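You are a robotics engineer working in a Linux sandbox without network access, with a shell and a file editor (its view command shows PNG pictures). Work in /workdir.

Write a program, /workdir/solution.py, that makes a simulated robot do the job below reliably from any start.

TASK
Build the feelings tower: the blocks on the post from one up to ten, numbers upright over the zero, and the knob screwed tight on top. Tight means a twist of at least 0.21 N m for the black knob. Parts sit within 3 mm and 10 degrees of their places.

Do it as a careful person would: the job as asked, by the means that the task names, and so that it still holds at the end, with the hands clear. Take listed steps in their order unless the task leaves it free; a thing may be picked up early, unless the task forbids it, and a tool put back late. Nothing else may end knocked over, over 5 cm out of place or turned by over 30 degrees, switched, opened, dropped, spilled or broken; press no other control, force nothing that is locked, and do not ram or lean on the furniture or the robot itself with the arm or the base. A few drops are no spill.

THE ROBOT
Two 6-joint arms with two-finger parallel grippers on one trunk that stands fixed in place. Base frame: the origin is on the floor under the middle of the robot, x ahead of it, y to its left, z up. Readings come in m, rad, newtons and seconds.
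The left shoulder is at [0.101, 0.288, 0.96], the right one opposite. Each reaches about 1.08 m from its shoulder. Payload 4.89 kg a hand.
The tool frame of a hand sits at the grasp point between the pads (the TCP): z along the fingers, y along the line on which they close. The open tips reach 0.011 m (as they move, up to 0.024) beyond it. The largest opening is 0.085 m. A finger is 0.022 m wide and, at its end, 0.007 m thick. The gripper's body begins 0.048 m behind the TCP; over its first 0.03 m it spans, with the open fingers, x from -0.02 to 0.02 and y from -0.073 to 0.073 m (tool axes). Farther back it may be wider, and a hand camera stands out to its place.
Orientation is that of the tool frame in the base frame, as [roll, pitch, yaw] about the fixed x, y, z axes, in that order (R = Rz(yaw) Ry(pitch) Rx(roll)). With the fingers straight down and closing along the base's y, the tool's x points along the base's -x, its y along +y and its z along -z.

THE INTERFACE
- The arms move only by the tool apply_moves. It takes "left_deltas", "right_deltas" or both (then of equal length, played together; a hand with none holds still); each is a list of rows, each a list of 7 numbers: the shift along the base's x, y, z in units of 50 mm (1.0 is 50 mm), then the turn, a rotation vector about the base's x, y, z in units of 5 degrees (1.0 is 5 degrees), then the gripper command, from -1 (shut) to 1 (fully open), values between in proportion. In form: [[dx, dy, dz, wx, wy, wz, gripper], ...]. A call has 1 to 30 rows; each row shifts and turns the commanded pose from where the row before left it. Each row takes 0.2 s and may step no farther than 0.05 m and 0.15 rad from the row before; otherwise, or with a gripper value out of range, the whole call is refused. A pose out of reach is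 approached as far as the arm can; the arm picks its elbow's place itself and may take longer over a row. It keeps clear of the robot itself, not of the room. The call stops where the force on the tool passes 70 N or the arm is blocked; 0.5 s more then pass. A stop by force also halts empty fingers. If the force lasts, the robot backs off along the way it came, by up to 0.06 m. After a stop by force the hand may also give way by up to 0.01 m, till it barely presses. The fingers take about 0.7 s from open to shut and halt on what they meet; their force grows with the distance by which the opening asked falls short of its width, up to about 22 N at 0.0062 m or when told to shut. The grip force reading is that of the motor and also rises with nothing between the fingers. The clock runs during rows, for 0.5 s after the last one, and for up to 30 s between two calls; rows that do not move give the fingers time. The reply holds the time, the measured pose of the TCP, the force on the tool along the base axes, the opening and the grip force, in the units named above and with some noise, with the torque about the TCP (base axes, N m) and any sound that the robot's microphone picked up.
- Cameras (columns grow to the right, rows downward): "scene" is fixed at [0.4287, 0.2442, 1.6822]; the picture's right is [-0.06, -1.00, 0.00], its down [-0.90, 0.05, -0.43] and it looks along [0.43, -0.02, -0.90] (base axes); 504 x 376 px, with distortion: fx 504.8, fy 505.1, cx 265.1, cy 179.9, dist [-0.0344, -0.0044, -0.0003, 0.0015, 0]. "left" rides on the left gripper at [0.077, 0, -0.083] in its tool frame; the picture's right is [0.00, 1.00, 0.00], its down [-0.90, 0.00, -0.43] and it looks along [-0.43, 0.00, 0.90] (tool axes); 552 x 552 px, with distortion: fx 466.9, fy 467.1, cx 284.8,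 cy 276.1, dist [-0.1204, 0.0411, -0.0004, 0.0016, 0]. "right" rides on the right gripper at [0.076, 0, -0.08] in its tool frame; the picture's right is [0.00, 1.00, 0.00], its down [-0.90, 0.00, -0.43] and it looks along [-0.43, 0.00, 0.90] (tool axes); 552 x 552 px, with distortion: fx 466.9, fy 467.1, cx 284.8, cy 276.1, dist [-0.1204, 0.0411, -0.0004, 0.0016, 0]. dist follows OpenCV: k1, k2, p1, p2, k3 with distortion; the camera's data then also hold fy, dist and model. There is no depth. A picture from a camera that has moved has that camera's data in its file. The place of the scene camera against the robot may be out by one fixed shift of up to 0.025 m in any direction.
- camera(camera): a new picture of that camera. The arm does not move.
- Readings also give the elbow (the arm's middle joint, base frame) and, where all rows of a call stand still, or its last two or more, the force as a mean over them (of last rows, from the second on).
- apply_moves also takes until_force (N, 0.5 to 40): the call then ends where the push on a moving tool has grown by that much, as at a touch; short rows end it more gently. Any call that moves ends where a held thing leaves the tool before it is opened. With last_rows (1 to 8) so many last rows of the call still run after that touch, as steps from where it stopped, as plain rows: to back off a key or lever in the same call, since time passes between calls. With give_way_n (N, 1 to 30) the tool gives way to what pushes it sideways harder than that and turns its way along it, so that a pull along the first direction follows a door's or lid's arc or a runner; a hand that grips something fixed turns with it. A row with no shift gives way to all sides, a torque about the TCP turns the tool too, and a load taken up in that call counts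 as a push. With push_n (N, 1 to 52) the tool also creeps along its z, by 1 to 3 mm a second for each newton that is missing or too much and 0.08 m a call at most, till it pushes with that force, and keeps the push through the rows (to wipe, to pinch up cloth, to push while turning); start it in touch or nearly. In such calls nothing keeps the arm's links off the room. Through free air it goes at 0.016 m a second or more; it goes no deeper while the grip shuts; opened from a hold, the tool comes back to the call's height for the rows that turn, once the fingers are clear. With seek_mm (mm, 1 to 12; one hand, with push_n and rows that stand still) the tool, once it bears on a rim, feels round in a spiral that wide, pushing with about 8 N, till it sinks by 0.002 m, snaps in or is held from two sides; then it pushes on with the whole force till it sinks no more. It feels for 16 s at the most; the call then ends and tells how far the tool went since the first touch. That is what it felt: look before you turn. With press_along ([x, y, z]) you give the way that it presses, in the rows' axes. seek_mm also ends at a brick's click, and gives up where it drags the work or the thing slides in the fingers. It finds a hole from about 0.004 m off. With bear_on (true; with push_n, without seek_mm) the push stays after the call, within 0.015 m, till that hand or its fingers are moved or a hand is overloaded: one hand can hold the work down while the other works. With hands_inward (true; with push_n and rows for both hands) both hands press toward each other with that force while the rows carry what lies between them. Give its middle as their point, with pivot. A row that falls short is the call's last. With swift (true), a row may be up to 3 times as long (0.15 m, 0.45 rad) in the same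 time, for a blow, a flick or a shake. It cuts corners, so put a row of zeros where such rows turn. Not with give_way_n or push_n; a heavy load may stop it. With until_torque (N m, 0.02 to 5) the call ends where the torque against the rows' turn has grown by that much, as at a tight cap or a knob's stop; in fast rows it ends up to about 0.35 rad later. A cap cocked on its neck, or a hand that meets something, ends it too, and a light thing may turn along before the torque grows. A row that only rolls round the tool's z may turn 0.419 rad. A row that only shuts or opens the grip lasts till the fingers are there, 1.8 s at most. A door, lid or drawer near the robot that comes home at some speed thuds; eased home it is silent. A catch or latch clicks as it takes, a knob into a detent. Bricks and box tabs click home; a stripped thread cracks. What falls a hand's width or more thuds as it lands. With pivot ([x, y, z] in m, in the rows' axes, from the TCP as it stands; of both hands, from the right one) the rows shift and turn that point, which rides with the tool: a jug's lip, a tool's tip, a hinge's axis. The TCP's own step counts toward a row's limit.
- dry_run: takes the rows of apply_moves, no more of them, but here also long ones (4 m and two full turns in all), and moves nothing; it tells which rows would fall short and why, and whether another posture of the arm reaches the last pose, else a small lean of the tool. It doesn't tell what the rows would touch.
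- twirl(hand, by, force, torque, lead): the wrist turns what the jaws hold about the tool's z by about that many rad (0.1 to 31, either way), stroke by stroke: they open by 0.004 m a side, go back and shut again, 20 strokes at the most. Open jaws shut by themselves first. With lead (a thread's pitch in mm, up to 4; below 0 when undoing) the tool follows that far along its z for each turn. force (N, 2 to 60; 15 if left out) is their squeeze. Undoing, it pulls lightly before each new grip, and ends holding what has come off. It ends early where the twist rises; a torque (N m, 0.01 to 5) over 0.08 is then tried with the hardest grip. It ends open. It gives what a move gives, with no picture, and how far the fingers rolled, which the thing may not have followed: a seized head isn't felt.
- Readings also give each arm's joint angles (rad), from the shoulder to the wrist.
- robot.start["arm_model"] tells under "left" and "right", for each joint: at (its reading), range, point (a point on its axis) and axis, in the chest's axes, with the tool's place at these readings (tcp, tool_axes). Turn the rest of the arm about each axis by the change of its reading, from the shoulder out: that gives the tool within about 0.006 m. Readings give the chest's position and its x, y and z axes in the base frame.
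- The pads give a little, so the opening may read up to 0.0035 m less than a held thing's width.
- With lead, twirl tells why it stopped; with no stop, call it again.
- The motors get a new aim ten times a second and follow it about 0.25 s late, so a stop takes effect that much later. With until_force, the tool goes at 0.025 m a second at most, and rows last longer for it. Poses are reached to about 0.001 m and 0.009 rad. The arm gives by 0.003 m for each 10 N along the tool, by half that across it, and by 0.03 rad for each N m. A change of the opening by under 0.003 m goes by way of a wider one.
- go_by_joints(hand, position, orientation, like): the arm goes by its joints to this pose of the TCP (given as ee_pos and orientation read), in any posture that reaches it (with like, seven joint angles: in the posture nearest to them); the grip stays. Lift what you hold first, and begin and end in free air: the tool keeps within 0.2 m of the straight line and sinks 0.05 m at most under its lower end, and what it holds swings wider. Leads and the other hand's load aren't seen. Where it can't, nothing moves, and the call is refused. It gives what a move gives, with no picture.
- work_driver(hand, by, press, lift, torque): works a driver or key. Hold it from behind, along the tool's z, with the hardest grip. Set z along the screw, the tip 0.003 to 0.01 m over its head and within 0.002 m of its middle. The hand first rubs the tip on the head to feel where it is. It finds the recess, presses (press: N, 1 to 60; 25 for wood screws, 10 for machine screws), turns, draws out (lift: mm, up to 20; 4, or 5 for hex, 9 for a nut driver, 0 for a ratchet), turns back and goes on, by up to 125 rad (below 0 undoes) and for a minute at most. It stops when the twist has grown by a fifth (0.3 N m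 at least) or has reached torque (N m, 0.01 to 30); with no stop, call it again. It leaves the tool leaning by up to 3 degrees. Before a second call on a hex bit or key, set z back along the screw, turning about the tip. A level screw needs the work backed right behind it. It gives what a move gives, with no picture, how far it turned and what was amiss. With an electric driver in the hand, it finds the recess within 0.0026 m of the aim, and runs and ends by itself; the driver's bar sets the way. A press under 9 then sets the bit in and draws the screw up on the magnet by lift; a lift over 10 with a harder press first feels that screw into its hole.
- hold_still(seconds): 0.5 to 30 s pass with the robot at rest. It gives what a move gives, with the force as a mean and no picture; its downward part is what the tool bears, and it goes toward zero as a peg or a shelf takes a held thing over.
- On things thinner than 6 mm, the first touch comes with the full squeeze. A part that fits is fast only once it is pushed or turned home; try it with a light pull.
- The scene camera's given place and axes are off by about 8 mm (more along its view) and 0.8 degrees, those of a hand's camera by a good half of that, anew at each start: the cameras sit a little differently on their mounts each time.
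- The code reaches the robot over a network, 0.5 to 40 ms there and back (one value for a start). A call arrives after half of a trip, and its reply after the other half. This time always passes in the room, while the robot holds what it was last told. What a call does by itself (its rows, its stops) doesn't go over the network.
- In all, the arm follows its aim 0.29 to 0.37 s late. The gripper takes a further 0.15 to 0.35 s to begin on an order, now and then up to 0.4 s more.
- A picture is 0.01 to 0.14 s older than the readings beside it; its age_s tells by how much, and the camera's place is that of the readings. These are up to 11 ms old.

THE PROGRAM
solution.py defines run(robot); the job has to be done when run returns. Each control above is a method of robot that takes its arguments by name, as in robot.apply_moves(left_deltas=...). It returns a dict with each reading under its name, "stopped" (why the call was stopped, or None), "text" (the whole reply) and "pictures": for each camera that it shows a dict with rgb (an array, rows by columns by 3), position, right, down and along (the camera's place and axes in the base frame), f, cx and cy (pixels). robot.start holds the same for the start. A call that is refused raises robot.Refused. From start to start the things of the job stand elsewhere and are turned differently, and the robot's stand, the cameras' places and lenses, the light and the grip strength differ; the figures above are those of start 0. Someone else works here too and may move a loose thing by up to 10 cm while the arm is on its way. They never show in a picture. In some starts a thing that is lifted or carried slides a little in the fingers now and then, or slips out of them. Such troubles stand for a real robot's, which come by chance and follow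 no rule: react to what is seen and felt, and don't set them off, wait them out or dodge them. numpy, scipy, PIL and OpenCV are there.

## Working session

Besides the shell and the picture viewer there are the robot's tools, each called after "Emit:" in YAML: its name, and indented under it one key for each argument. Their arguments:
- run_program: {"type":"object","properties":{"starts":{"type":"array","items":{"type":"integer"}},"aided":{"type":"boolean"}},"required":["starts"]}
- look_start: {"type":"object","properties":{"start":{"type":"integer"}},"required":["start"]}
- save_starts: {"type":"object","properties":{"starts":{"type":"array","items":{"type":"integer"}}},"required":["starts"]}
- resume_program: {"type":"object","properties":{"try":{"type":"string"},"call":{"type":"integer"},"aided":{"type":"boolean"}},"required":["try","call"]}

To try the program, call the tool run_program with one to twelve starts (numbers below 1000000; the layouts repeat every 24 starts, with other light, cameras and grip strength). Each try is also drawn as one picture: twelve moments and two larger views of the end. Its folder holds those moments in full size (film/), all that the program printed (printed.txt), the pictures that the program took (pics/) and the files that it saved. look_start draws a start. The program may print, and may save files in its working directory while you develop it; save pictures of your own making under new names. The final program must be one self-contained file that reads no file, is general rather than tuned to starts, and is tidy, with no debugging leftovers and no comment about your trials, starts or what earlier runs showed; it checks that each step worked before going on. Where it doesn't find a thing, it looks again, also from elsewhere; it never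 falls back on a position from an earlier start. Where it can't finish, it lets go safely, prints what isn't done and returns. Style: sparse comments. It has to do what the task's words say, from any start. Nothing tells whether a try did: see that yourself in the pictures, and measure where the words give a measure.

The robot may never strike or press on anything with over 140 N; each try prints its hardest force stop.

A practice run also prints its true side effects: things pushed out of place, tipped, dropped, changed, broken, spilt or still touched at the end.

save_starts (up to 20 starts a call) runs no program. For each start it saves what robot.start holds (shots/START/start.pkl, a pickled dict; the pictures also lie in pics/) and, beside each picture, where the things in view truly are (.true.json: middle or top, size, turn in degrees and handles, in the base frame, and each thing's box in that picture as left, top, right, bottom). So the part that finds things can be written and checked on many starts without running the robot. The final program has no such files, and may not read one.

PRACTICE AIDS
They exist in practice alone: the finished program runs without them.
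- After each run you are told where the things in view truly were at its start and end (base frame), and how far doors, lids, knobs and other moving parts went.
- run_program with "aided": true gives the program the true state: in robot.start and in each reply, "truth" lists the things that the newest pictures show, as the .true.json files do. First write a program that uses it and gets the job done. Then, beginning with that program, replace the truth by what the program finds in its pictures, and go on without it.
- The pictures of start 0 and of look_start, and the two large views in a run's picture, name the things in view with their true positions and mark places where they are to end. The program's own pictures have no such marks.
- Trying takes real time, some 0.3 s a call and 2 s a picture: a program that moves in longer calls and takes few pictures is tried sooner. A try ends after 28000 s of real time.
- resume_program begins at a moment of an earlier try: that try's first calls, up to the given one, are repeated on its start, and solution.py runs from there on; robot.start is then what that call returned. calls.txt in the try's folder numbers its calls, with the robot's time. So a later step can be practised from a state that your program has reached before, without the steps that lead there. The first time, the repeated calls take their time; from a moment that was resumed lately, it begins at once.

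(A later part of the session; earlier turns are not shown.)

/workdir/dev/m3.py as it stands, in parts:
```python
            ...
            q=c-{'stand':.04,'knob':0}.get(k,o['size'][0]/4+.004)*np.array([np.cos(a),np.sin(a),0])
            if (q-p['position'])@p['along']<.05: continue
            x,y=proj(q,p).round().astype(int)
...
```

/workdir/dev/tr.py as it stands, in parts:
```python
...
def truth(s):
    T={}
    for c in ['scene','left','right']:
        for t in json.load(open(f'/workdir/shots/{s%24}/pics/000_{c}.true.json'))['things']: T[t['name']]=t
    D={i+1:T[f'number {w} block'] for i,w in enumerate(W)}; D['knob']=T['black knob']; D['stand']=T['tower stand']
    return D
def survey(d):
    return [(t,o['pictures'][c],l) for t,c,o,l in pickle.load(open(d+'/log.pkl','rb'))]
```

View /workdir/v/a.png

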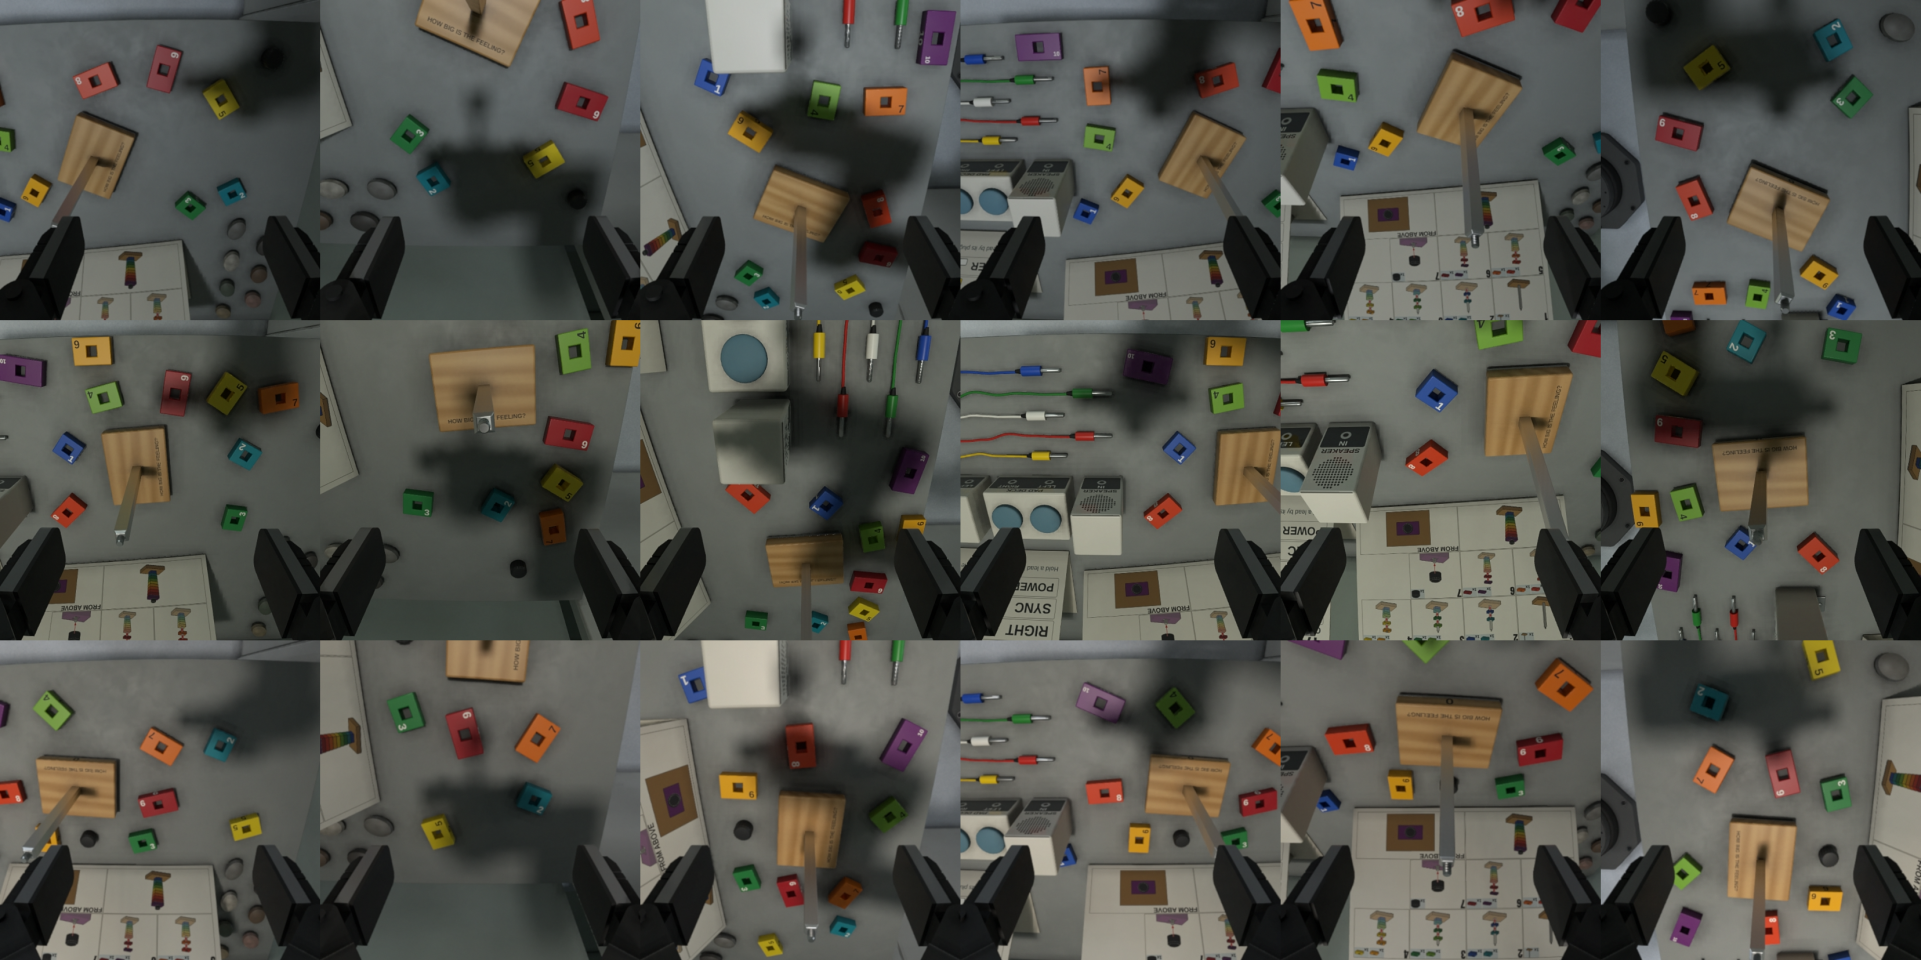

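```bash
mkdir -p /workdir/src; cd /workdir; cat > src/a_head.py <<'EOF'
"""Builds the feelings tower: ten number blocks on the post, then the knob screwed tight."""
import itertools

import cv2
import numpy as np
from scipy import ndimage
from scipy.spatial.transform import Rotation

DEG = np.pi / 180
UP = np.array([0.0, 0.0, 1.0])
CORNERS = np.array(list(itertools.product((-1.0, 1.0), repeat=3)))

BLOCK_HUES = (224, 193, 137, 91, 52.5, 40, 24, 7.5, 355.5, 281)
BLOCK_HUE_SPANS = (15, 15, 20, 18, 7, 7, 8, 7, 7, 28)
BLOCK_WIDTH, BLOCK_HEIGHT = 0.038, 0.018
KNOB_RADIUS, KNOB_HEIGHT = 0.0148, 0.0215
BASE_SIZE, BASE_TOP = (0.130, 0.100, 0.022), 0.028
POST_WIDTH, POST_TOP, STUD_TOP = 0.014, 0.207, 0.218
SPEAKER_SIZE = (0.070, 0.070, 0.120)


class GiveUp(Exception):
    """The job cannot go on."""


class Retry(Exception):
    """A step did not work out and is to be planned anew."""


def turn(vector):
    return Rotation.from_rotvec(vector).as_matrix()


def turn_of(matrix):
    return Rotation.from_matrix(matrix).as_rotvec()


def yawed(angle):
    return turn(angle * UP)


def heading(angle):
    return np.array([np.cos(angle), np.sin(angle), 0.0])


def wrap(angle):
    return (angle + np.pi) % (2 * np.pi) - np.pi


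class Box:
    def __init__(self, centre, axes, size):
        self.centre = np.array(centre, float)
        self.axes = np.array(axes, float)
        self.half = np.array(size, float) / 2

    @property
    def yaw(self):
        return np.arctan2(self.axes[1, 0], self.axes[0, 0])

    def to_base(self, points):
        return self.centre + points @ self.axes.T

    def distance(self, points):
        over = np.abs((points - self.centre) @ self.axes) - self.half
        return np.linalg.norm(np.maximum(over, 0), axis=-1) + np.minimum(over.max(-1), 0)

    def hides(self, eye, points, margin=0.002):
        start = (eye - self.centre) @ self.axes
        ray = (points - eye) @ self.axes
        ray[np.abs(ray) < 1e-9] = 1e-9
        ends = np.array([(side * (self.half + margin) - start) / ray for side in (-1, 1)])
        enter, leave = ends.min(0).max(-1), ends.max(0).min(-1)
        return (enter < leave) & (leave > 0) & (enter < 0.99)


class Part(Box):
    """A block (1 to 10), the "knob" or the wooden base of the "stand"."""

    def __init__(self, name):
        self.name = name
        self.is_block = isinstance(name, int)
        if self.is_block:
            size = (0.037 + 0.003 * name, BLOCK_WIDTH, BLOCK_HEIGHT)
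        else:
            size = BASE_SIZE if name == "stand" else (2 * KNOB_RADIUS, 2 * KNOB_RADIUS, KNOB_HEIGHT)
        super().__init__(np.zeros(3), np.eye(3), size)
        self.shape = CORNERS * self.half
        if name == "knob":
            self.shape = np.array([(heading(a) + z * UP) * self.half
                                   for a in np.arange(0, 360, 15) * DEG for z in (-1, 1)])

    def __str__(self):
        return f"block {self.name}" if self.is_block else f"the {self.name}"

    def at(self, centre, axes=None):
        part = Part(self.name)
        part.centre = np.array(centre, float)
        part.axes = np.array(self.axes if axes is None else axes)
        return part

    def rise(self):
        """Height of the centre over what the part lies on."""
        if self.name == "stand":
            return BASE_TOP - self.half[2]
        return -(self.shape @ self.axes[2]).min()

    def resting_axes(self):
        sides = [np.eye(3), turn([np.pi / 2, 0, 0]), turn([0, np.pi / 2, 0])]
        return sides[:3 if self.is_block else 2 if self.name == "knob" else 1]
EOF
cat > src/b_see.py <<'EOF'


# ---------------------------------------------------------------- seeing

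class Picture:
    """A white-balanced picture; mount is the shared correction of its camera's place."""

    def __init__(self, data, mount, gain, blockers=()):
        self.raw = data["rgb"]
        self.gain = gain
        self.mount = mount
        self.blockers = list(blockers)
        self.given_eye = np.array(data["position"], float)
        self.given_axes = Rotation.from_matrix(
            np.array([data["right"], data["down"], data["along"]], float).T).as_matrix()
        self.focal = np.array([data["f"], data.get("fy", data["f"])])
        self.middle = np.array([data["cx"], data["cy"]])
        self.dist = np.array(data.get("dist", np.zeros(5)), float)
        self.rgb = (self.raw * gain).astype(np.float32)
        self.maps = {}

    @property
    def eye(self):
        return self.given_eye + self.given_axes @ self.mount[:3]

    @property
    def axes(self):
        return self.given_axes @ turn(self.mount[3:])

    def project(self, points):
        local = (points - self.eye) @ self.axes
        depth = np.maximum(local[..., 2], 1e-4)
        x, y = local[..., 0] / depth, local[..., 1] / depth
        k1, k2, p1, p2, k3 = self.dist
        r = x * x + y * y
        bounded = np.minimum(r, 1.2)
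        scale = 1 + bounded * (k1 + bounded * (k2 + bounded * k3))
        bent = np.stack([x * scale + 2 * p1 * x * y + p2 * (r + 2 * x * x),
                         y * scale + 2 * p2 * x * y + p1 * (r + 2 * y * y)], -1)
        return np.where(r[..., None] < 4, bent * self.focal + self.middle, -1e3)

    def shows(self, points, others=(), border=5):
        pixels = self.project(points)
        shown = ((pixels > border) & (pixels < np.array(self.raw.shape[1::-1]) - 1 - border)).all(-1)
        for box in [*self.blockers, *others]:
            shown[shown] = ~box.hides(self.eye, points[shown])
        return shown

    def sample(self, pixels):
        pixels = pixels.astype(np.float32)
        return cv2.remap(self.rgb, pixels[..., 0], pixels[..., 1], cv2.INTER_LINEAR,
                         borderMode=cv2.BORDER_REPLICATE)

    def table_map(self, height):
        """The picture laid onto the level plane at that height, and where it is valid."""
        key = round(height, 4)
        if key not in self.maps:
            points = map_point(np.moveaxis(np.indices(MAP_SHAPE), 0, -1), height)
            valid = self.shows(points[::4, ::4].copy()).astype(np.uint8)
            valid = cv2.erode(valid, np.ones((2, 2), np.uint8)).repeat(4, 0).repeat(4, 1)
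            self.maps[key] = self.sample(self.project(points)), valid > 0
        return self.maps[key]


MAP_ORIGIN, MAP_CELL, MAP_SHAPE = np.array([0.52, -0.26]), 0.0015, (440, 760)


def map_point(cells, height):
    flat = MAP_ORIGIN + np.asarray(cells) * MAP_CELL
    return np.concatenate([flat, np.full(flat.shape[:-1] + (1,), height)], -1)


def map_cell(points, eye, height):
    """Where points seen from eye fall on the map at that height."""
    reach = (height - eye[2]) / np.minimum(points[..., 2:] - eye[2], -1e-3)
    return (eye[:2] + (points[..., :2] - eye[:2]) * reach - MAP_ORIGIN) / MAP_CELL


def white_gain(images):
    """Channel gains that make the table grey and of a set brightness."""
    pixels = np.concatenate([image[:image.shape[0] * 3 // 5:3, ::3].reshape(-1, 3) for image in images])
    logs = np.log(pixels[(pixels.min(1) > 25) & (pixels.max(1) < 240)].astype(float))
    cast = logs - logs.mean(1, keepdims=True)
    middle = np.median(cast, 0)
    for spread in (0.15, 0.08):
        near = np.abs(cast - middle).max(1) < spread
        middle = np.median(cast[near], 0)
    return 100 / np.exp(middle + np.median(logs[near].mean(1)))


def ramp(value, low, high):
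    return np.clip((value - low) / (high - low), 0, 1)


def colour_of(name, rgb):
    """How well each pixel fits the colour of a block or of the stand's wood, from 0 to 1."""
    hsv = cv2.cvtColor(rgb.reshape(1, -1, 3), cv2.COLOR_RGB2HSV).reshape(rgb.shape)
    hue, saturation, value = np.moveaxis(hsv, -1, 0)
    if name == "stand":
        wanted, span = 31, 13
        strong = ramp(saturation, 0.14, 0.3) * (1 - ramp(saturation, 0.6, 0.72))
    else:
        wanted, span = BLOCK_HUES[name - 1], BLOCK_HUE_SPANS[name - 1]
        least = 0.53 if name in (6, 7) else 0.36 if name in (5, 8, 9) else 0.25
        strong = ramp(saturation, least - 0.07, least + 0.07)
    off = np.abs((hue - wanted + 180) % 360 - 180)
    return strong * (1 - ramp(off, 0.8 * span, 1.3 * span)) * ramp(saturation * value, 3, 8)


def outline(part, picture, spacing):
    """Points on the part's silhouette (in its own axes) and the outward normals in the picture."""
    corners = part.to_base(part.shape)
    local = (corners - picture.eye) @ picture.axes
    if local[:, 2].min() < 0.02:
        return np.zeros((0, 3)), np.zeros((0, 2))
    flat = (local[:, :2] / local[:, 2:] * picture.focal).astype(np.float32)
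    ring = cv2.convexHull(flat, returnPoints=False)[:, 0]
    points, normals = [], []
    for a, b in zip(ring, np.roll(ring, -1)):
        edge = part.shape[b] - part.shape[a]
        cut = {"knob": 0.0, "stand": 0.008}.get(part.name, 0.0025) / np.linalg.norm(edge)
        count = min(int(np.linalg.norm(flat[b] - flat[a]) * (1 - 2 * cut) / spacing + 0.7), 40)
        shares = cut + (1 - 2 * cut) * (np.arange(count) + 0.5) / max(count, 1)
        points.append(part.shape[a] + shares[:, None] * edge)
        normals.append(np.tile(edge * 0.01, (count, 1)))
    points, along = np.concatenate(points), np.concatenate(normals)
    along = picture.project(part.to_base(points + along)) - picture.project(part.to_base(points))
    along /= np.linalg.norm(along, axis=1, keepdims=True) + 1e-12
    return points, along[:, ::-1] * [1, -1]


class Sighting:
    """The edges of a part that a picture shows within reach pixels of where they are expected."""

    def __init__(self, part, picture, reach, others=()):
        self.picture = picture
        points, normals = outline(part, picture, 3.0)
        shown = picture.shows(part.to_base(points), [box for box in others if box is not part])
        self.in_view = shown.mean() if len(points) >= 12 else 0.0
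        self.expected = int(shown.sum())
        self.points, self.normals = points[shown], normals[shown]
        self.pixels = picture.project(part.to_base(self.points))
        self.contrast = np.zeros(0)
        if self.expected:
            self._measure(part, reach)

    def _measure(self, part, reach):
        steps = np.arange(-reach - 4, reach + 4.1, 0.5)
        line = self.pixels[:, None] + steps[:, None] * self.normals[:, None]
        side = self.normals[:, None, ::-1] * [1, -1]
        rgb = sum(self.picture.sample(line + k * side) for k in (-1, 0, 1)) / 3
        knob = part.name == "knob"
        signal = -np.log(rgb.mean(-1) + 4) if knob else colour_of(part.name, rgb)
        drop = ndimage.correlate1d(signal, np.r_[np.ones(5), 0, -np.ones(5)] / 5, axis=1)[:, 8:-8]
        liked = np.minimum(drop, 0.9) + 0.05 * drop - 0.15 * np.abs(steps[8:-8]) / reach
        best = liked.argmax(1)
        rows = np.arange(len(best))
        contrast = drop[rows, best]
        window = rgb[rows[:, None], best[:, None] + np.arange(2, 15)]
        if not knob:
            window = window - 0.7 * window.mean(-1, keepdims=True)
        inner, outer = window[:, :3].mean(1, keepdims=True), window[:, -3:].mean(1, keepdims=True)
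        share = ((window - outer) * (inner - outer)).sum(-1) / (((inner - outer) ** 2).sum(-1) + 1e-6)
        shift = 0.5 * (share[:, 2:-2].sum(1) - 4.5)
        good = (contrast > (0.12 if knob else 0.4)) & (np.abs(shift) < 2)
        self.pixels = (self.pixels + (steps[8 + best] + shift)[:, None] * self.normals)[good]
        self.points, self.normals, self.contrast = self.points[good], self.normals[good], contrast[good]

    def misses(self, part):
        return ((self.picture.project(part.to_base(self.points)) - self.pixels) * self.normals).sum(1)

    def tolerance(self, part):
        return 1.0 + 0.0004 * self.picture.focal[0] / np.linalg.norm(part.centre - self.picture.eye)

    def hits(self, part):
        return int((np.abs(self.misses(part)) < self.tolerance(part)).sum())

    def equations(self, part, softness):
        """Weighted misses and their slopes for a shift and turn of the part and of the camera."""
        picture, points = self.picture, part.to_base(self.points)
        here = picture.project(points)
        slope = np.stack([((picture.project(points + 1e-5 * axis) - here) * self.normals).sum(1) / 1e-5
                          for axis in np.eye(3)], 1)
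        misses = ((here - self.pixels) * self.normals).sum(1)
        weight = (1 + (misses / softness) ** 2) ** -0.5 * min(1.0, (40 / max(len(points), 1)) ** 0.5)
        own = np.hstack([slope, np.cross(points - part.centre, slope)])
        camera = -np.hstack([slope @ picture.axes, np.cross(points - picture.eye, slope) @ picture.axes])
        return weight * misses, weight[:, None] * own, weight[:, None] * camera


ON_TABLE = np.eye(6)[:, [0, 1, 5]]
FREE = np.eye(6)


def nudge(part, step):
    part.centre = part.centre + step[:3]
    part.axes = turn(step[3:]) @ part.axes


def fit(part, pictures, freedom=ON_TABLE, reaches=(8, 4, 2), others=()):
    """Moves the part onto its edges; gives the share of the expected edge points that fit."""
    damping = freedom.T @ np.diag([1e4] * 3 + [20.0] * 3) @ freedom
    for reach in reaches:
        sightings = [Sighting(part, picture, reach, others) for picture in pictures]
        sightings = [s for s in sightings if s.in_view > 0.2]
        if sum(len(s.points) for s in sightings) < 10:
            return 0.0, sightings
        for softness in (reach / 2, reach / 4, 0.6):
            misses, slopes, _ = map(np.concatenate, zip(*[s.equations(part, softness) for s in sightings]))
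            slopes = slopes @ freedom
            nudge(part, freedom @ np.linalg.solve(slopes.T @ slopes + damping, -slopes.T @ misses))
    return sum(s.hits(part) for s in sightings) / sum(s.expected for s in sightings), sightings


def calibrate(mount, table, tracks):
    """Adjusts a camera's mount, the table's height and the parts to all (part, sightings)."""
    size = 7 + 3 * len(tracks)
    prior = np.array([1e4] * 3 + [2e3] * 3 + [1e3] + [1e2, 1e2, 1.0] * len(tracks))
    for softness in (8, 4, 2, 1, 0.6, 0.6):
        normal, pull = np.diag(prior), np.zeros(size)
        pull[:6] = -prior[:6] * mount
        for i, (part, sightings) in enumerate(tracks):
            index = np.r_[:7, 7 + 3 * i:10 + 3 * i]
            for sighting in sightings:
                misses, own, camera = sighting.equations(part, softness)
                slopes = np.hstack([camera, own[:, [2, 0, 1, 5]]])
                normal[np.ix_(index, index)] += slopes.T @ slopes
                pull[index] -= slopes.T @ misses
        step = np.linalg.solve(normal, pull)
        mount += step[:6]
        table += step[6]
        for i, (part, _) in enumerate(tracks):
            nudge(part, ON_TABLE @ step[7 + 3 * i:10 + 3 * i] + step[6] * FREE[2])
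    return table


def likeness(name, picture, height):
    """A map of how much each cell looks like the part."""
    rgb, valid = picture.table_map(height)
    if name != "knob":
        return colour_of(name, rgb) * valid
    grey = cv2.GaussianBlur(np.log(rgb.max(-1) + 4), (0, 0), 1)
    around = cv2.morphologyEx(grey, cv2.MORPH_CLOSE, cv2.getStructuringElement(cv2.MORPH_ELLIPSE, (33, 33)))
    return ramp(around - grey, 0.15, 0.5) * valid


def guesses(name, picture, table, any_side=False):
    """Poses on the table at which the part's silhouette covers a patch of its colour."""
    model = Part(name)
    height = table + model.rise()
    like, valid = likeness(name, picture, height), picture.table_map(height)[1]
    cell = 3 if name == "stand" else 1
    votes = ((2 * like - 0.8) * valid).astype(np.float32)[::cell, ::cell]
    across = 2 * model.half[1] / MAP_CELL / cell
    pad = int(4 * np.linalg.norm(model.half) / MAP_CELL / cell)
    padded = np.pad(votes, pad)
    density = cv2.blur(like.astype(np.float32)[::cell, ::cell], (int(across), int(across)))
    found = []
    for _ in range(6 if name == "knob" else 3):
        peak = np.array(np.unravel_index(density.argmax(), density.shape))
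        if density.max() < 0.3:
            break
        cv2.circle(density, peak[::-1].tolist(), int(1.3 * across), 0, -1)
        patch = padded[peak[0]:peak[0] + 2 * pad, peak[1]:peak[1] + 2 * pad]
        for side in model.resting_axes()[:3 if any_side else 1]:
            best = None
            for yaw in np.arange(0, 180, 180 if name == "knob" and side[2, 2] > 0.9 else 7.5) * DEG:
                part = model.at(map_point(peak * cell, 0), yawed(yaw) @ side)
                part.centre[2] = table + part.rise()
                ring = map_cell(part.to_base(part.shape), picture.eye, height) / cell
                low = np.floor(ring.min(0))
                stamp = np.zeros(np.minimum(np.ceil(ring.max(0) - low) + 1, 2 * pad).astype(int), np.float32)
                cv2.fillConvexPoly(stamp, cv2.convexHull(((ring - low)[:, ::-1] * 16).astype(np.int32)), 1, shift=4)
                cover = cv2.matchTemplate(patch, stamp, cv2.TM_CCORR)
                if best is None or cover.max() > best[0]:
                    place = np.array(np.unravel_index(cover.argmax(), cover.shape)) + peak - pad
                    part.centre[:2] += (place - low) * cell * MAP_CELL
                    best = cover.max(), cover.max() / stamp.sum(), part
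            if best[1] > 0.3:
                found.append(best[2])
    return found


def ink(part, picture, middle, along, across, others=()):
    """Amount of print on a patch of a face (own axes; along x across points out), None if unseen."""
    normal = part.axes @ np.cross(along, across)
    view = picture.eye - part.to_base(middle)
    facing = normal @ view / np.linalg.norm(normal) / np.linalg.norm(view)
    detail = facing * picture.focal[0] / np.linalg.norm(view) * 0.001
    u, v = (np.linspace(-1, 1, int(2 * np.linalg.norm(axis) / 0.0005) + 1) for axis in (along, across))
    points = part.to_base(middle + u[:, None, None] * along + v[None, :, None] * across)
    others = [box for box in others if box is not part]
    if detail < 0.55 or picture.shows(points[::3, ::3].copy(), others).mean() < 0.85:
        return None
    grey = np.log(picture.sample(picture.project(points)).mean(-1) + 4)
    kernel = np.ones((9, 9), np.uint8)
    dark = part.name in (4, 5, 6, 7, "stand")
    strokes = cv2.morphologyEx(grey, cv2.MORPH_BLACKHAT if dark else cv2.MORPH_TOPHAT, kernel)
    return float(np.sort(strokes.ravel())[-strokes.size // 4:].mean()), detail


def prints_of(part):
    """The patches that carry print: (middle, along, across) in the part's own axes."""
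    (x, y, z), (ex, ey, ez) = part.half, np.eye(3)
    if part.name == "stand":
        return [(np.array([0, -0.035, z]), 0.045 * ex, 0.006 * ey)]
    return [(np.array([x - 0.0068, 0.0085 - y, z]), 0.005 * ex, 0.0065 * ey),
            (np.array([0, -y, 0]), 0.006 * ex, 0.007 * ez)]


def read_print(part, pictures, others=()):
    """Turns the part, among the poses that look alike, so that its print is where it is seen.

    Gives the lead of the best pose over the next one."""
    flips = [np.eye(3), np.diag([-1.0, -1, 1])]
    if part.is_block:
        flips += [flip @ np.diag([1.0, -1, -1]) for flip in flips]
    if part.name == 1 and abs(part.axes[2, 2]) > 0.9:
        flips += [flip @ yawed(np.pi / 2) for flip in flips]
    scores = []
    for flip in flips:
        trial, score = part.at(part.centre, part.axes @ flip), 0.0
        for patch in prints_of(part):
            seen = [ink(trial, picture, *patch, [b for b in others if b is not part]) for picture in pictures]
            seen = np.array([s for s in seen if s])
            if len(seen):
                score += np.average(np.clip(seen[:, 0] / 0.16 - 1, -1, 1), weights=seen[:, 1] ** 2)
        scores.append(score)
    order = np.argsort(-np.array(scores), kind="stable")
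    part.axes = part.axes @ flips[order[0]]
    return scores[order[0]] - scores[order[1]]
EOF
cat > dev/lib.py <<'EOF'
import glob
exec(''.join(open(f).read() for f in sorted(glob.glob('/workdir/src/[a-d]_*.py'))))
EOF
cat > dev/t1.py <<'EOF'
import sys;sys.path.insert(0,'dev')
from lib import *; from tr import *; import time
def tip(w): return -0.0325+np.sqrt(0.0572**2-(w/2-0.0049)**2)
def fingers(l):
    p=np.array(l['left_ee_pos']);R=Rotation.from_euler('xyz',l['left_orientation']).as_matrix();w=l['left_grip_width']
    return [Box(p+R@[0,s*(w/2+.012),tip(w)-.045],R,(.036,.034,.1)) for s in(-1,1)]
def load(d,tags=None):
    L=[x for x in survey(d) if (x[0].startswith('cal') if tags is None else x[0] in tags)]
    gain=white_gain([p['rgb'] for t,p,l in L]);mount=np.zeros(6)
    return [Picture(p,mount,gain,fingers(l)) for t,p,l in L],mount
def solve(pics,mount,verbose=False):
    table=0.73;tracks=[]
    for n in list(range(1,11))+['stand']:
        c=[]
        for p in pics:
            for g in guesses(n,p,table):
                q,s=fit(g,[p])
                if q>0.6 and s[0].in_view>.6: c.append((q,g,s[0]))
        if not c: print('  none',n);continue
        grp=max(([b for b in c if np.linalg.norm(a[1].centre-b[1].centre)<.025] for a in c),key=lambda g:sum(x[0]**3 for x in g))
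        best=max(grp,key=lambda x:x[0])[1]; ss=[]
        for q,g,s in grp:
            t=best.at(g.centre);q,s=fit(t,[s.picture])
            if q>.6: ss+=s
        if verbose: print(n,[round(x[0],2) for x in grp],'others',[(round(x[0],2),x[1].centre.round(2)[:2].tolist()) for x in c if not any(x is y for y in grp)])
        tracks.append((best,ss))
    table=calibrate(mount,table,tracks)
    parts=[t[0] for t in tracks]
    for r in (3,2):
        tracks=[(p,[s for s in (Sighting(p,pic,r,parts) for pic in pics) if s.in_view>.3 and s.hits(p)>.5*s.expected]) for p in parts]
        table=calibrate(mount,table,tracks)
    return table,tracks
if __name__=='__main__':
  for d in sorted(glob.glob('runs/006_*'))[:int(sys.argv[1])]:
    s=int(d.split('start')[1]);T=truth(s);t0=time.time()
    pics,mount=load(d);table,tracks=solve(pics,mount,len(sys.argv)>2)
    parts=[t[0] for t in tracks]
    lead=[read_print(p,pics,parts) for p in parts]
    e=np.array([[*(p.centre[:2]-T[p.name]['centre'][:2])*1e3,wrap(p.yaw-T[p.name]['yaw']*DEG)/DEG] for p in parts])
    m=np.concatenate([x.misses(p) for p,ss in tracks for x in ss])
    print(s,'t%.1f'%(time.time()-t0),'mount',(mount*1e3).round(1),'tab %.1f'%(table*1e3),'mean',e.mean(0).round(2),'max',np.abs(e).max(0).round(1),'miss %.2f %.2f'%(np.median(m),np.median(abs(m))*1.48),'lead %.2f'%min(lead),[p.name for p in parts if p.axes[2,2]<0])
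EOF
python3 dev/t1.py 2 v; python3 dev/t1.py 12
```

```text
1 [0.95, 0.98, 0.91, 1.0] others []
2 [1.0, 1.0, 0.98, 1.0] others []
3 [1.0, 1.0] others []
4 [1.0, 1.0, 1.0, 1.0, 1.0] others []
5 [1.0, 1.0, 1.0, 1.0, 1.0, 1.0] others []
6 [1.0, 1.0, 1.0, 0.83, 0.83, 0.92] others []
7 [1.0, 1.0, 1.0, 1.0, 1.0, 1.0, 1.0] others []
8 [1.0, 0.94, 1.0, 0.92] others []
9 [1.0, 1.0, 1.0, 0.92, 0.92, 1.0, 0.99, 0.91] others []
10 [0.91, 0.91, 0.99, 0.98, 0.98, 1.0, 1.0] others []
stand [1.0, 0.95, 0.95, 0.95, 0.95, 0.79, 0.79, 0.96] others []
1 t14.7 mount [ 1.4  2.7  6.6 -4.  -0.  -5.2] tab 728.9 mean [ 0.1  -0.44  0.07] max [1.3 1.4 0.8] miss -39.43 58.36 lead 0.86 []
1 [1.0, 0.98, 0.93] others []
2 [1.0, 1.0, 1.0, 1.0] others []
3 [0.96, 1.0, 1.0, 1.0, 0.96, 0.96, 0.9] others []
4 [1.0, 1.0, 1.0] others []
5 [1.0, 1.0] others []
6 [1.0, 1.0, 1.0, 1.0, 1.0, 1.0] others []
7 [1.0, 0.99, 1.0, 1.0] others []
8 [1.0, 1.0, 1.0] others []
9 [1.0, 1.0, 1.0, 1.0, 1.0, 1.0] others []
10 [0.89, 0.89, 0.97, 0.97, 0.81] others []
stand [0.94, 0.69, 0.94, 0.94, 0.73, 0.74] others []
10 t16.4 mount [ 1.9 -2.1  6.8  8.   3.  -3.6] tab 729.2 mean [-0.4  -0.33  0.18] max [1.6 1.1 0.8] miss -0.68 3.56 lead 0.83 []
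1 t17.8 mount [ 1.4  2.7  6.6 -4.  -0.  -5.2] tab 728.9 mean [ 0.1  -0.44  0.07] max [1.3 1.4 0.8] miss -39.43 58.36 lead 0.86 []
10 t13.1 mount [ 1.9 -2.1  6.8  8.   3.  -3.6] tab 729.2 mean [-0.4  -0.33  0.18] max [1.6 1.1 0.8] miss -0.68 3.56 lead 0.83 []
11 t8.7 mount [ 2.6  1.5  4.5 14.9  1.  -2.6] tab 728.5 mean [-0.03 -0.22  0.2 ] max [1.5 1.  0.8] miss -34.52 51.09 lead 0.78 []
  none 10
12 t9.6 mount [-3.2  4.  -6.1  9.5  8.2  6.4] tab 728.4 mean [ 0.08 -0.17  0.27] max [1.1 1.2 0.7] miss -35.50 52.54 lead 0.66 []
15 t11.8 mount [ 1.1  0.6  0.4 -3.4  1.3  4. ] tab 729.0 mean [ 0.39 -0.18 -0.03] max [1.3 1.3 0.6] miss -0.01 1.08 lead 0.96 []
16 t16.7 mount [  0.1   2.6   3.7   0.4 -11.2  -6.9] tab 729.9 mean [-0.22  0.35  0.15] max [1.4 1.9 1.1] miss -39.21 58.03 lead 0.00 []
18 t15.1 mount [-3.7 -3.3 -6.5  5.6 -3.3  3. ] tab 728.7 mean [0.54 0.18 0.12] max [2.  1.1 0.6] miss 0.07 1.15 lead 0.69 []
19 t15.9 mount [-0.7  0.5  1.8  0.1 -8.  -0.9] tab 728.9 mean [ 0.21 -0.5  -0.06] max [1.1 1.1 0.6] miss -0.06 1.69 lead 1.00 []
2 t9.4 mount [-0.4 -1.8 -0.8 -1.8  2.7 -3.2] tab 728.8 mean [-0.27 -0.43 -0.09] max [1.2 1.  0.6] miss 0.21 1.14 lead 1.00 []
  none 8
  none 10
21 t8.0 mount [ -2.1   1.  -15.    0.  -11.2   2.2] tab 729.7 mean [-0.17  0.11  0.12] max [1.1 0.8 0.9] miss 0.12 1.08 lead 0.92 []
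23 t10.8 mount [ 2.8  1.5  0.2  2.6 -0.3 -3.9] tab 729.3 mean [-0.04  0.29  0.13] max [1.3 1.4 0.7] miss -41.00 60.68 lead 0.32 []
  none 1
4 t10.0 mount [ 1.4  1.9 -7.   8.5 -1.8  1.5] tab 729.4 mean [ 0.05 -0.17 -0.05] max [1.3 1.  0.8] miss -44.89 66.44 lead 0.39 []
```

```bash
cd /workdir; cat > dev/t2.py <<'EOF'
import sys;sys.path.insert(0,'dev')
from t1 import *
import t1
for s in (15,18,2):
    d=f'runs/006_start{s}';T=truth(s)
    pics,mount=load(d);table,tracks=solve(pics,mount)
    m=np.concatenate([x.misses(p) for p,ss in tracks for x in ss]); print(s,'miss %.2f %.2f'%(np.median(m),np.median(abs(m))*1.48))
    for i,pic in enumerate(pics):
        o=[]
        for p,ss in tracks:
            for x in ss:
                if x.picture is pic and x.in_view>.7:
                    mm=x.misses(p);A=np.c_[x.normals,np.ones(len(mm))];c=np.linalg.lstsq(A,mm,rcond=None)[0];o.append(f'{p.name}:({c[0]:.1f},{c[1]:.1f}|{c[2]:.1f}|{np.std(mm-A@c):.1f})')
        print('  ',i,' '.join(o))
    print('   err',[(p.name,((p.centre[:2]-T[p.name]['centre'][:2])*1e3).round(1).tolist()) for p,_ in tracks])
EOF
python3 dev/t2.py
```

```text
15 miss 0.33 0.53
   0 2:(0.3,-0.1|0.4|0.1) 3:(0.4,-0.0|0.3|0.2) 4:(0.0,-0.1|0.2|0.3) 5:(0.3,0.1|0.2|0.3) 7:(0.1,0.0|0.0|0.3) 8:(0.5,0.0|0.3|0.1) 9:(0.5,-0.5|0.4|0.6) 10:(1.6,0.3|0.6|0.6) stand:(-0.0,0.1|0.7|0.1)
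   1 2:(-0.0,0.2|0.1|0.3) 3:(-0.2,0.3|0.3|0.3) 5:(-0.2,0.2|0.3|0.2) 7:(-0.1,0.1|0.3|0.1) 9:(-0.6,0.1|0.7|0.3)
   2 1:(0.3,-0.0|0.7|0.5) 2:(0.3,-0.1|0.4|0.2) 3:(0.2,-0.2|0.5|0.3) 4:(0.1,-0.2|0.3|0.2) 5:(0.1,-0.2|0.4|0.1) 6:(-0.2,-0.7|0.7|0.3) 8:(-0.1,-0.3|0.0|0.2) 9:(0.0,-0.4|0.6|0.4) stand:(-0.3,-0.8|1.1|0.5)
   3 1:(0.1,0.2|0.5|0.2) 4:(-0.0,0.2|0.0|0.2) 5:(-0.4,0.1|0.1|0.2) 6:(-0.0,0.4|0.2|0.2) 8:(0.1,-0.0|0.4|0.2) 9:(-0.9,-0.3|0.4|0.1) 10:(-0.3,0.0|0.1|0.3) stand:(-0.5,-0.5|0.7|0.4)
   4 1:(0.4,-0.2|0.5|0.3) 4:(0.5,0.2|0.3|0.4) 5:(0.0,-0.2|0.5|0.2) 6:(1.0,-0.0|0.8|0.4) 8:(0.0,-0.1|0.4|0.2) 9:(-0.6,-0.3|0.6|0.4) stand:(-0.9,-0.7|1.1|0.4)
   5 2:(0.2,0.2|0.2|0.2) 3:(-0.1,0.2|0.1|0.2) 4:(-0.2,0.2|0.0|0.1) 5:(-0.1,-0.3|0.1|0.4) 8:(0.2,-0.2|0.4|0.6) 9:(0.3,-0.5|0.6|0.2) stand:(0.6,0.3|0.7|0.2)
   err [(1, [0.9, -1.3]), (2, [0.4, 0.2]), (3, [0.3, 0.8]), (4, [-0.2, -0.6]), (5, [0.6, 0.2]), (6, [1.3, -0.1]), (7, [-0.0, 0.1]), (8, [0.1, -0.2]), (9, [0.1, -0.5]), (10, [-0.3, 0.4]), ('stand', [1.0, -1.0])]
18 miss 0.36 0.62
   0 2:(-0.1,0.2|0.1|0.4) 3:(0.1,0.4|0.3|0.6) 5:(0.1,0.0|-0.2|0.3) 8:(0.3,-0.1|0.0|0.2) 9:(0.2,-0.4|-0.0|0.2) stand:(-0.1,-0.1|0.3|0.3)
   1 2:(-0.0,0.5|0.4|0.2) 3:(-0.1,0.6|0.2|0.2) 5:(0.1,0.4|0.1|0.4) 8:(-0.4,0.5|0.6|0.2) 9:(0.2,0.3|0.4|0.2)
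   2 1:(0.5,-0.7|0.8|0.2) 2:(-0.2,-0.1|0.6|0.1) 3:(-0.3,-0.4|0.6|0.1) 4:(-0.1,-0.6|0.2|0.4) 5:(0.3,-0.4|0.5|0.1) 6:(-0.1,-0.5|0.3|0.3) 7:(-0.7,-1.1|1.2|0.2) 8:(0.5,-0.4|0.0|0.3) 10:(-0.2,0.1|0.4|0.3) stand:(-0.2,-0.7|0.8|0.3)
   3 1:(-0.4,0.2|0.4|0.2) 4:(-0.1,0.0|0.2|0.2) 6:(-0.7,-0.3|0.8|0.2) 7:(-0.1,-0.7|0.6|0.2) 8:(-0.9,-0.4|0.5|0.5) 10:(0.7,0.0|0.6|0.7) stand:(-0.9,0.2|0.6|0.4)
   4 1:(0.1,-0.1|0.3|0.2) 3:(-0.6,-0.3|0.6|0.7) 4:(0.4,-0.3|0.6|0.2) 6:(-0.4,-0.5|0.9|0.3) 7:(0.3,-0.6|0.6|0.2) stand:(-0.7,-0.0|0.8|0.2)
   5 1:(0.1,-0.3|0.5|0.4) 2:(-0.1,0.2|0.0|0.4) 3:(-0.5,-0.1|0.5|0.5) 4:(-0.1,-0.1|0.4|0.1) 5:(0.1,0.3|-0.0|0.2) 6:(0.0,-0.5|0.5|0.3) 7:(0.8,0.0|0.7|0.4) 9:(0.3,-0.5|1.0|0.4) stand:(0.2,0.2|0.5|0.3)
   err [(1, [2.0, -0.6]), (2, [0.9, 0.9]), (3, [1.1, 1.1]), (4, [0.9, 0.1]), (5, [0.0, 0.9]), (6, [0.9, -0.7]), (7, [0.2, -0.4]), (8, [0.0, 0.3]), (9, [-0.7, 0.8]), (10, [-0.5, -0.6]), ('stand', [1.1, 0.3])]
2 miss 0.42 0.67
   0 2:(0.1,-0.1|0.1|0.9) 3:(-0.2,0.1|0.1|0.4) 5:(0.6,-0.2|0.4|0.1) 6:(0.6,-0.3|0.6|0.2) 7:(0.6,-0.5|0.6|0.1) 9:(0.5,-0.5|0.6|0.3) stand:(0.0,-0.1|0.7|0.2)
   1 2:(-0.2,0.9|0.3|0.8) 3:(0.4,0.4|0.3|0.2) 5:(0.6,0.5|0.5|0.1) 7:(0.2,0.7|0.6|0.1) 9:(-0.1,0.9|0.3|0.1)
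   2 1:(-0.1,-0.0|0.5|0.2) 3:(-0.1,-0.2|0.5|0.2) 4:(-0.2,0.0|0.1|0.2) 5:(-0.2,-0.4|0.7|0.5) 6:(0.0,-0.4|0.3|0.3) 7:(-0.1,0.0|0.5|0.1) 8:(0.1,0.2|0.6|0.3) 9:(-0.1,-0.3|0.5|0.2) 10:(0.0,0.0|0.1|0.2) stand:(-0.5,-0.6|0.8|0.4)
   3 1:(-0.2,0.1|0.4|0.1) 2:(-0.4,0.2|-0.1|0.3) 4:(0.4,-0.1|0.5|0.2) 6:(-0.2,-0.4|0.2|0.3) 8:(0.1,-0.1|0.3|0.2) 9:(-0.9,0.2|0.7|0.4) 10:(1.3,-0.2|1.2|0.8) stand:(-0.0,0.1|0.5|0.2)
   4 1:(0.0,0.2|0.3|0.3) 3:(-0.6,0.1|0.4|0.2) 4:(-0.3,-0.3|0.4|0.3) 5:(-0.5,-0.2|0.6|0.1) 8:(0.3,-0.0|0.4|0.3) 9:(-0.5,-0.2|0.3|0.3) stand:(-0.3,-0.1|1.1|0.3)
   5 3:(0.2,-0.2|0.4|0.2) 5:(0.3,0.2|-0.1|0.1) 7:(1.0,-0.7|0.9|0.2) 9:(1.1,-0.9|1.0|0.3) stand:(0.4,0.1|0.5|0.3)
   err [(1, [1.1, -0.6]), (2, [-0.7, -0.3]), (3, [-0.0, -0.6]), (4, [0.1, -1.0]), (5, [-0.6, 0.2]), (6, [-0.8, -0.8]), (7, [-0.7, 0.2]), (8, [0.4, 0.1]), (9, [-0.7, -0.6]), (10, [-1.2, -1.0]), ('stand', [0.2, -0.4])]
```

```bash
cd /workdir; cat > dev/viz.py <<'EOF'
from lib import *
def crop(part,pic,z=None,reach=3,others=(),size=360,gamma=.7):
    px=pic.project(part.to_base(part.shape));c=(px.min(0)+px.max(0))/2;z=size/((px.max(0)-px.min(0)).max()+24)
    M=np.array([[z,0,size/2-z*c[0]],[0,z,size/2-z*c[1]]])
    im=cv2.warpAffine(pic.raw[...,::-1].copy(),M,(size,size),flags=cv2.INTER_CUBIC);im=(255*(im/255.)**gamma).astype(np.uint8)
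    pts,_=outline(part,pic,1.0);s=Sighting(part,pic,reach,others)
    for p in pic.project(part.to_base(pts))@M[:,:2].T+M[:,2]: cv2.circle(im,tuple(np.round(p).astype(int).tolist()),0,(255,255,255),-1)
    for p in s.pixels@M[:,:2].T+M[:,2]: cv2.circle(im,tuple(np.round(p).astype(int).tolist()),1,(255,0,255),-1)
    return im
def sheet(ims,cols,f='v/a.png'):
    ims=list(ims)
    while len(ims)%cols: ims.append(np.zeros_like(ims[0]))
    cv2.imwrite(f,np.vstack([np.hstack(ims[i:i+cols]) for i in range(0,len(ims),cols)]))
EOF
cat > dev/t3.py <<'EOF'
import sys;sys.path.insert(0,'dev')
from t1 import *; from viz import *
pics,mount=load('runs/006_start18');table,tracks=solve(pics,mount);P={p.name:p for p,_ in tracks}
ims=[crop(P[n],pics[i]) for n,i in[(7,2),(6,4),(9,5),(8,3),('stand',4)]]
tags=['cal0','cal1','cal2','cal3','cal4','fivepre','fivenear','fiveleft']
pics,mount=load('runs/005_start0',tags);table,tracks=solve(pics[:6],mount);P={p.name:p for p,_ in tracks};print(mount,table)
for n,i in[(5,5),(5,6),(9,5),(3,6),('stand',7)]:
    q=P[n].at(P[n].centre);print(fit(q,[pics[i]])[0],(q.centre-P[n].centre)*1e3);ims.append(crop(q,pics[i]))
sheet(ims,5)
EOF
python3 dev/t3.py
```

```text
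[ 0.0065315  -0.00024022  0.00120416  0.00039101 -0.00393477 -0.004838  ] 0.7292255947275874
1.0 [0.16186834 0.11907383 0.        ]
1.0 [0.65950245 0.65898428 0.        ]
0.975 [0.94163481 0.08702496 0.        ]
1.0 [0.87272411 2.33986197 0.        ]
0.5058823529411764 [1.9166187  0.52107973 0.        ]
```

View /workdir/v/a.png

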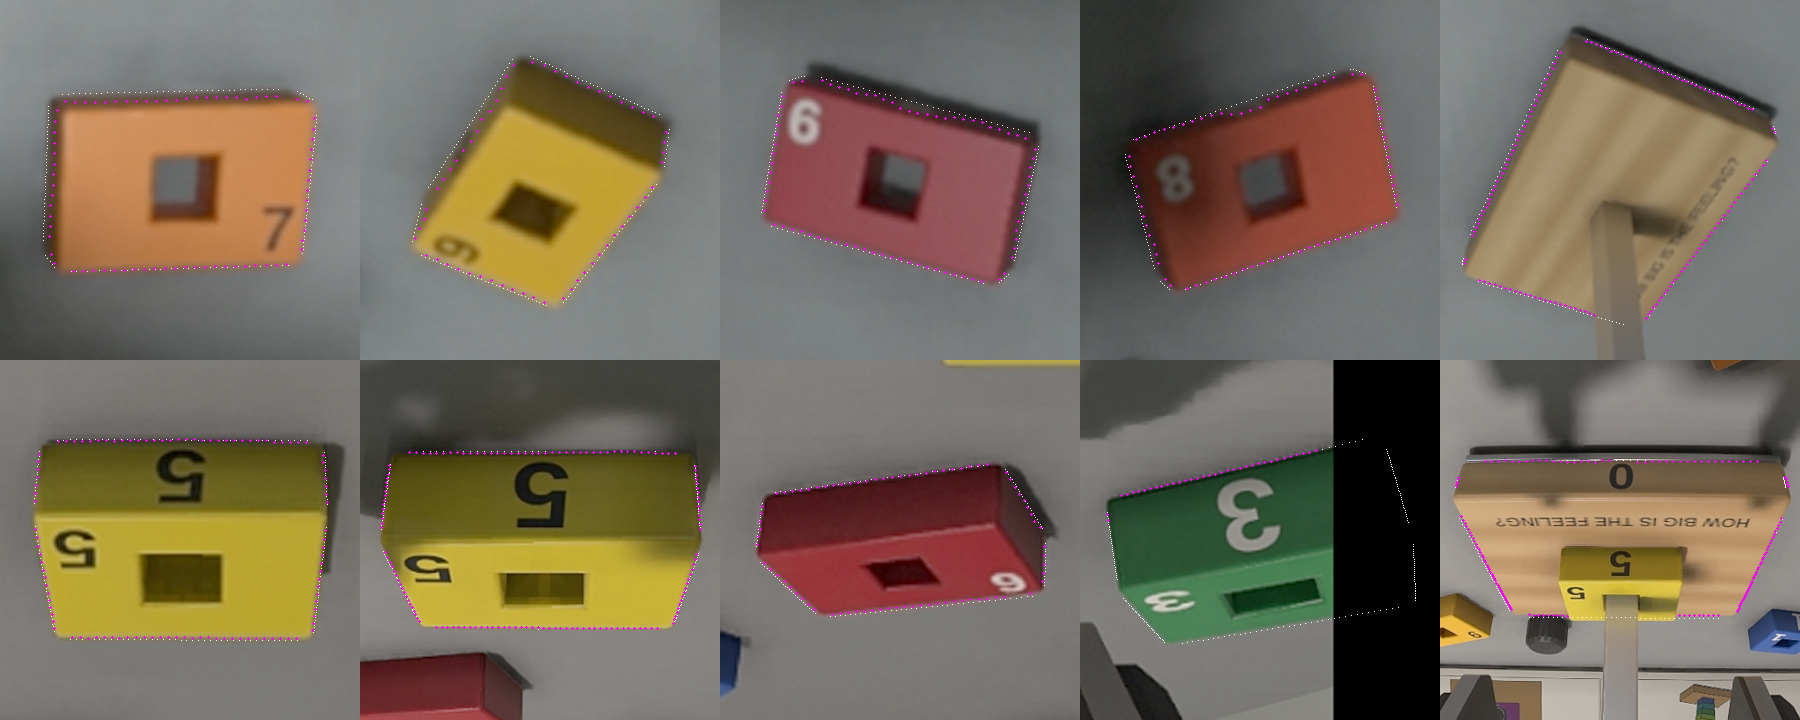

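```bash
cd /workdir; python3 - <<'EOF'
import re
s=open('src/b_see.py').read()
a=s.index('def outline(');b=s.index('class Sighting')
s=s[:a]+'''def outline(part, picture, spacing):
    """Points on the part's silhouette (in its own axes) and the outward normals in the picture."""
    bevel = BEVELS.get(part.name, BEVELS["block"])
    core = part.shape * (1 - bevel / part.half)
    local = (part.to_base(core) - picture.eye) @ picture.axes
    if local[:, 2].min() < 0.02:
        return np.zeros((0, 3)), np.zeros((0, 2))
    flat = (local[:, :2] / local[:, 2:] * picture.focal).astype(np.float32)
    ring = cv2.convexHull(flat, returnPoints=False)[:, 0]
    eye = (picture.eye - part.centre) @ part.axes
    points, alongs = [np.zeros((0, 3))], [np.zeros((0, 3))]
    for a, b in zip(ring, np.roll(ring, -1)):
        edge, ray = core[b] - core[a], (core[a] + core[b]) / 2 - eye
        out = np.cross(edge, ray)
        out /= np.linalg.norm(out)
        cut = 0.0
        if part.name != "knob":
            # A face that shows only as a sliver blurs into the edge behind it.
            facing = (np.abs(edge) < 1e-9) & (eye * np.sign(core[a]) > part.half - bevel)
            shown = np.abs(2 * part.half * out)[(np.abs(edge) < 1e-9) & ~facing].sum()
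            if shown * picture.focal[0] / np.linalg.norm(ray) < 4.5:
                continue
            cut = (0.005 if part.name == "stand" else 0.0015) / np.linalg.norm(edge)
        count = int(np.clip(np.linalg.norm(flat[b] - flat[a]) * (1 - 2 * cut) / spacing + 0.7, 0, 40))
        shares = cut + (1 - 2 * cut) * (np.arange(count) + 0.5) / max(count, 1)
        points.append(core[a] + shares[:, None] * edge + bevel * out)
        alongs.append(np.tile(edge * 0.01, (count, 1)))
    points, along = np.concatenate(points), np.concatenate(alongs)
    along = picture.project(part.to_base(points + along)) - picture.project(part.to_base(points))
    along /= np.linalg.norm(along, axis=1, keepdims=True) + 1e-12
    return points, along[:, ::-1] * [1, -1]


'''+s[b:]
open('src/b_see.py','w').write(s)
s=open('src/a_head.py').read()
s=s.replace("SPEAKER_SIZE =",'BEVELS = {"block": 0.001, "knob": 0.001, "stand": 0.002}\nSPEAKER_SIZE =')
open('src/a_head.py','w').write(s)
EOF
cat > dev/t4.py <<'EOF'
import sys;sys.path.insert(0,'dev')
from t1 import *; import lib
D=[]
for d in sorted(glob.glob('runs/006_*'))[:8]+['runs/005_start0']:
    s=int(d.split('start')[1]);tags=None
    if s==0: tags=['cal0','cal1','cal2','cal3','cal4','fivepre','fivenear']
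    pics,mount=load(d,tags);table,tracks=solve(pics[:6],mount);D.append((s,pics,mount,table,[t[0] for t in tracks]))
    for p in pics:p.maps={}
def ev():
    out=[];M={'b':[],'s':[]};E=[];tabs=[]
    for i,(s,pics,mount,table,parts) in enumerate(D):
        T=truth(s)
        new=[]
        for p in parts:
            q=p.at(p.centre);q.centre[2]=table+q.rise();new.append(q)
        parts=new
        for r in (3,2):
            tracks=[(p,[x for x in (Sighting(p,pic,r,parts) for pic in pics) if x.in_view>.3 and x.hits(p)>.4*x.expected]) for p in parts]
            table=calibrate(mount,table,tracks)
        D[i]=(s,pics,mount,table,parts);tabs.append(table)
        for p,ss in tracks:
            for x in ss:M['b' if p.is_block else 's'].append(x.misses(p))
            E.append([*(p.centre[:2]-T[p.name]['centre'][:2])*1e3,p.is_block])
    E=np.array(E);b=np.concatenate(M['b']);s=np.concatenate(M['s']);f=lambda m:'%.2f/%.2f'%(np.median(m),1.48*np.median(abs(m)))
    print(lib.BEVELS,lib.BASE_SIZE[2],'blk',f(b),'stand',f(s),'tab %.2f+-%.2f'%(np.mean(tabs)*1e3,np.std(tabs)*1e3),'err blk',E[E[:,2]>0,:2].mean(0).round(2),E[E[:,2]>0,:2].std(0).round(2),'stand',E[E[:,2]==0,:2].mean(0).round(2),E[E[:,2]==0,:2].std(0).round(2))
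for bb,bs,th in[(.0005,.002,.022),(.001,.002,.022),(.0015,.003,.022),(.002,.004,.022),(.001,.003,.020),(.001,.003,.024),(.001,.003,.022)]:
    lib.BEVELS.update(block=bb,stand=bs);lib.BASE_SIZE=(.13,.1,th);ev()
EOF
python3 dev/t4.py
```

```text
{'block': 0.0005, 'knob': 0.001, 'stand': 0.002} 0.022 blk 0.22/0.40 stand 0.25/0.40 tab 729.77+-0.31 err blk [ 0.02 -0.15] [0.48 0.46] stand [ 0.28 -0.32] [0.46 0.42]
{'block': 0.001, 'knob': 0.001, 'stand': 0.002} 0.022 blk 0.13/0.31 stand 0.29/0.45 tab 729.88+-0.28 err blk [ 0.04 -0.14] [0.45 0.43] stand [ 0.26 -0.28] [0.43 0.41]
{'block': 0.0015, 'knob': 0.001, 'stand': 0.003} 0.022 blk 0.04/0.23 stand 0.13/0.29 tab 730.07+-0.28 err blk [ 0.05 -0.14] [0.42 0.41] stand [ 0.23 -0.19] [0.44 0.41]
{'block': 0.002, 'knob': 0.001, 'stand': 0.004} 0.022 blk -0.05/0.22 stand -0.09/0.27 tab 730.31+-0.33 err blk [ 0.06 -0.14] [0.42 0.42] stand [ 0.23 -0.13] [0.45 0.43]
{'block': 0.001, 'knob': 0.001, 'stand': 0.003} 0.02 blk 0.14/0.30 stand -0.08/0.26 tab 729.96+-0.22 err blk [ 0.06 -0.12] [0.43 0.41] stand [ 0.07 -0.21] [0.45 0.42]
{'block': 0.001, 'knob': 0.001, 'stand': 0.003} 0.024 blk 0.14/0.31 stand 0.22/0.41 tab 729.94+-0.26 err blk [ 0.04 -0.14] [0.43 0.42] stand [ 0.46 -0.3 ] [0.55 0.44]
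{'block': 0.001, 'knob': 0.001, 'stand': 0.003} 0.022 blk 0.14/0.31 stand 0.09/0.28 tab 729.99+-0.26 err blk [ 0.04 -0.13] [0.43 0.41] stand [ 0.27 -0.21] [0.46 0.42]
```

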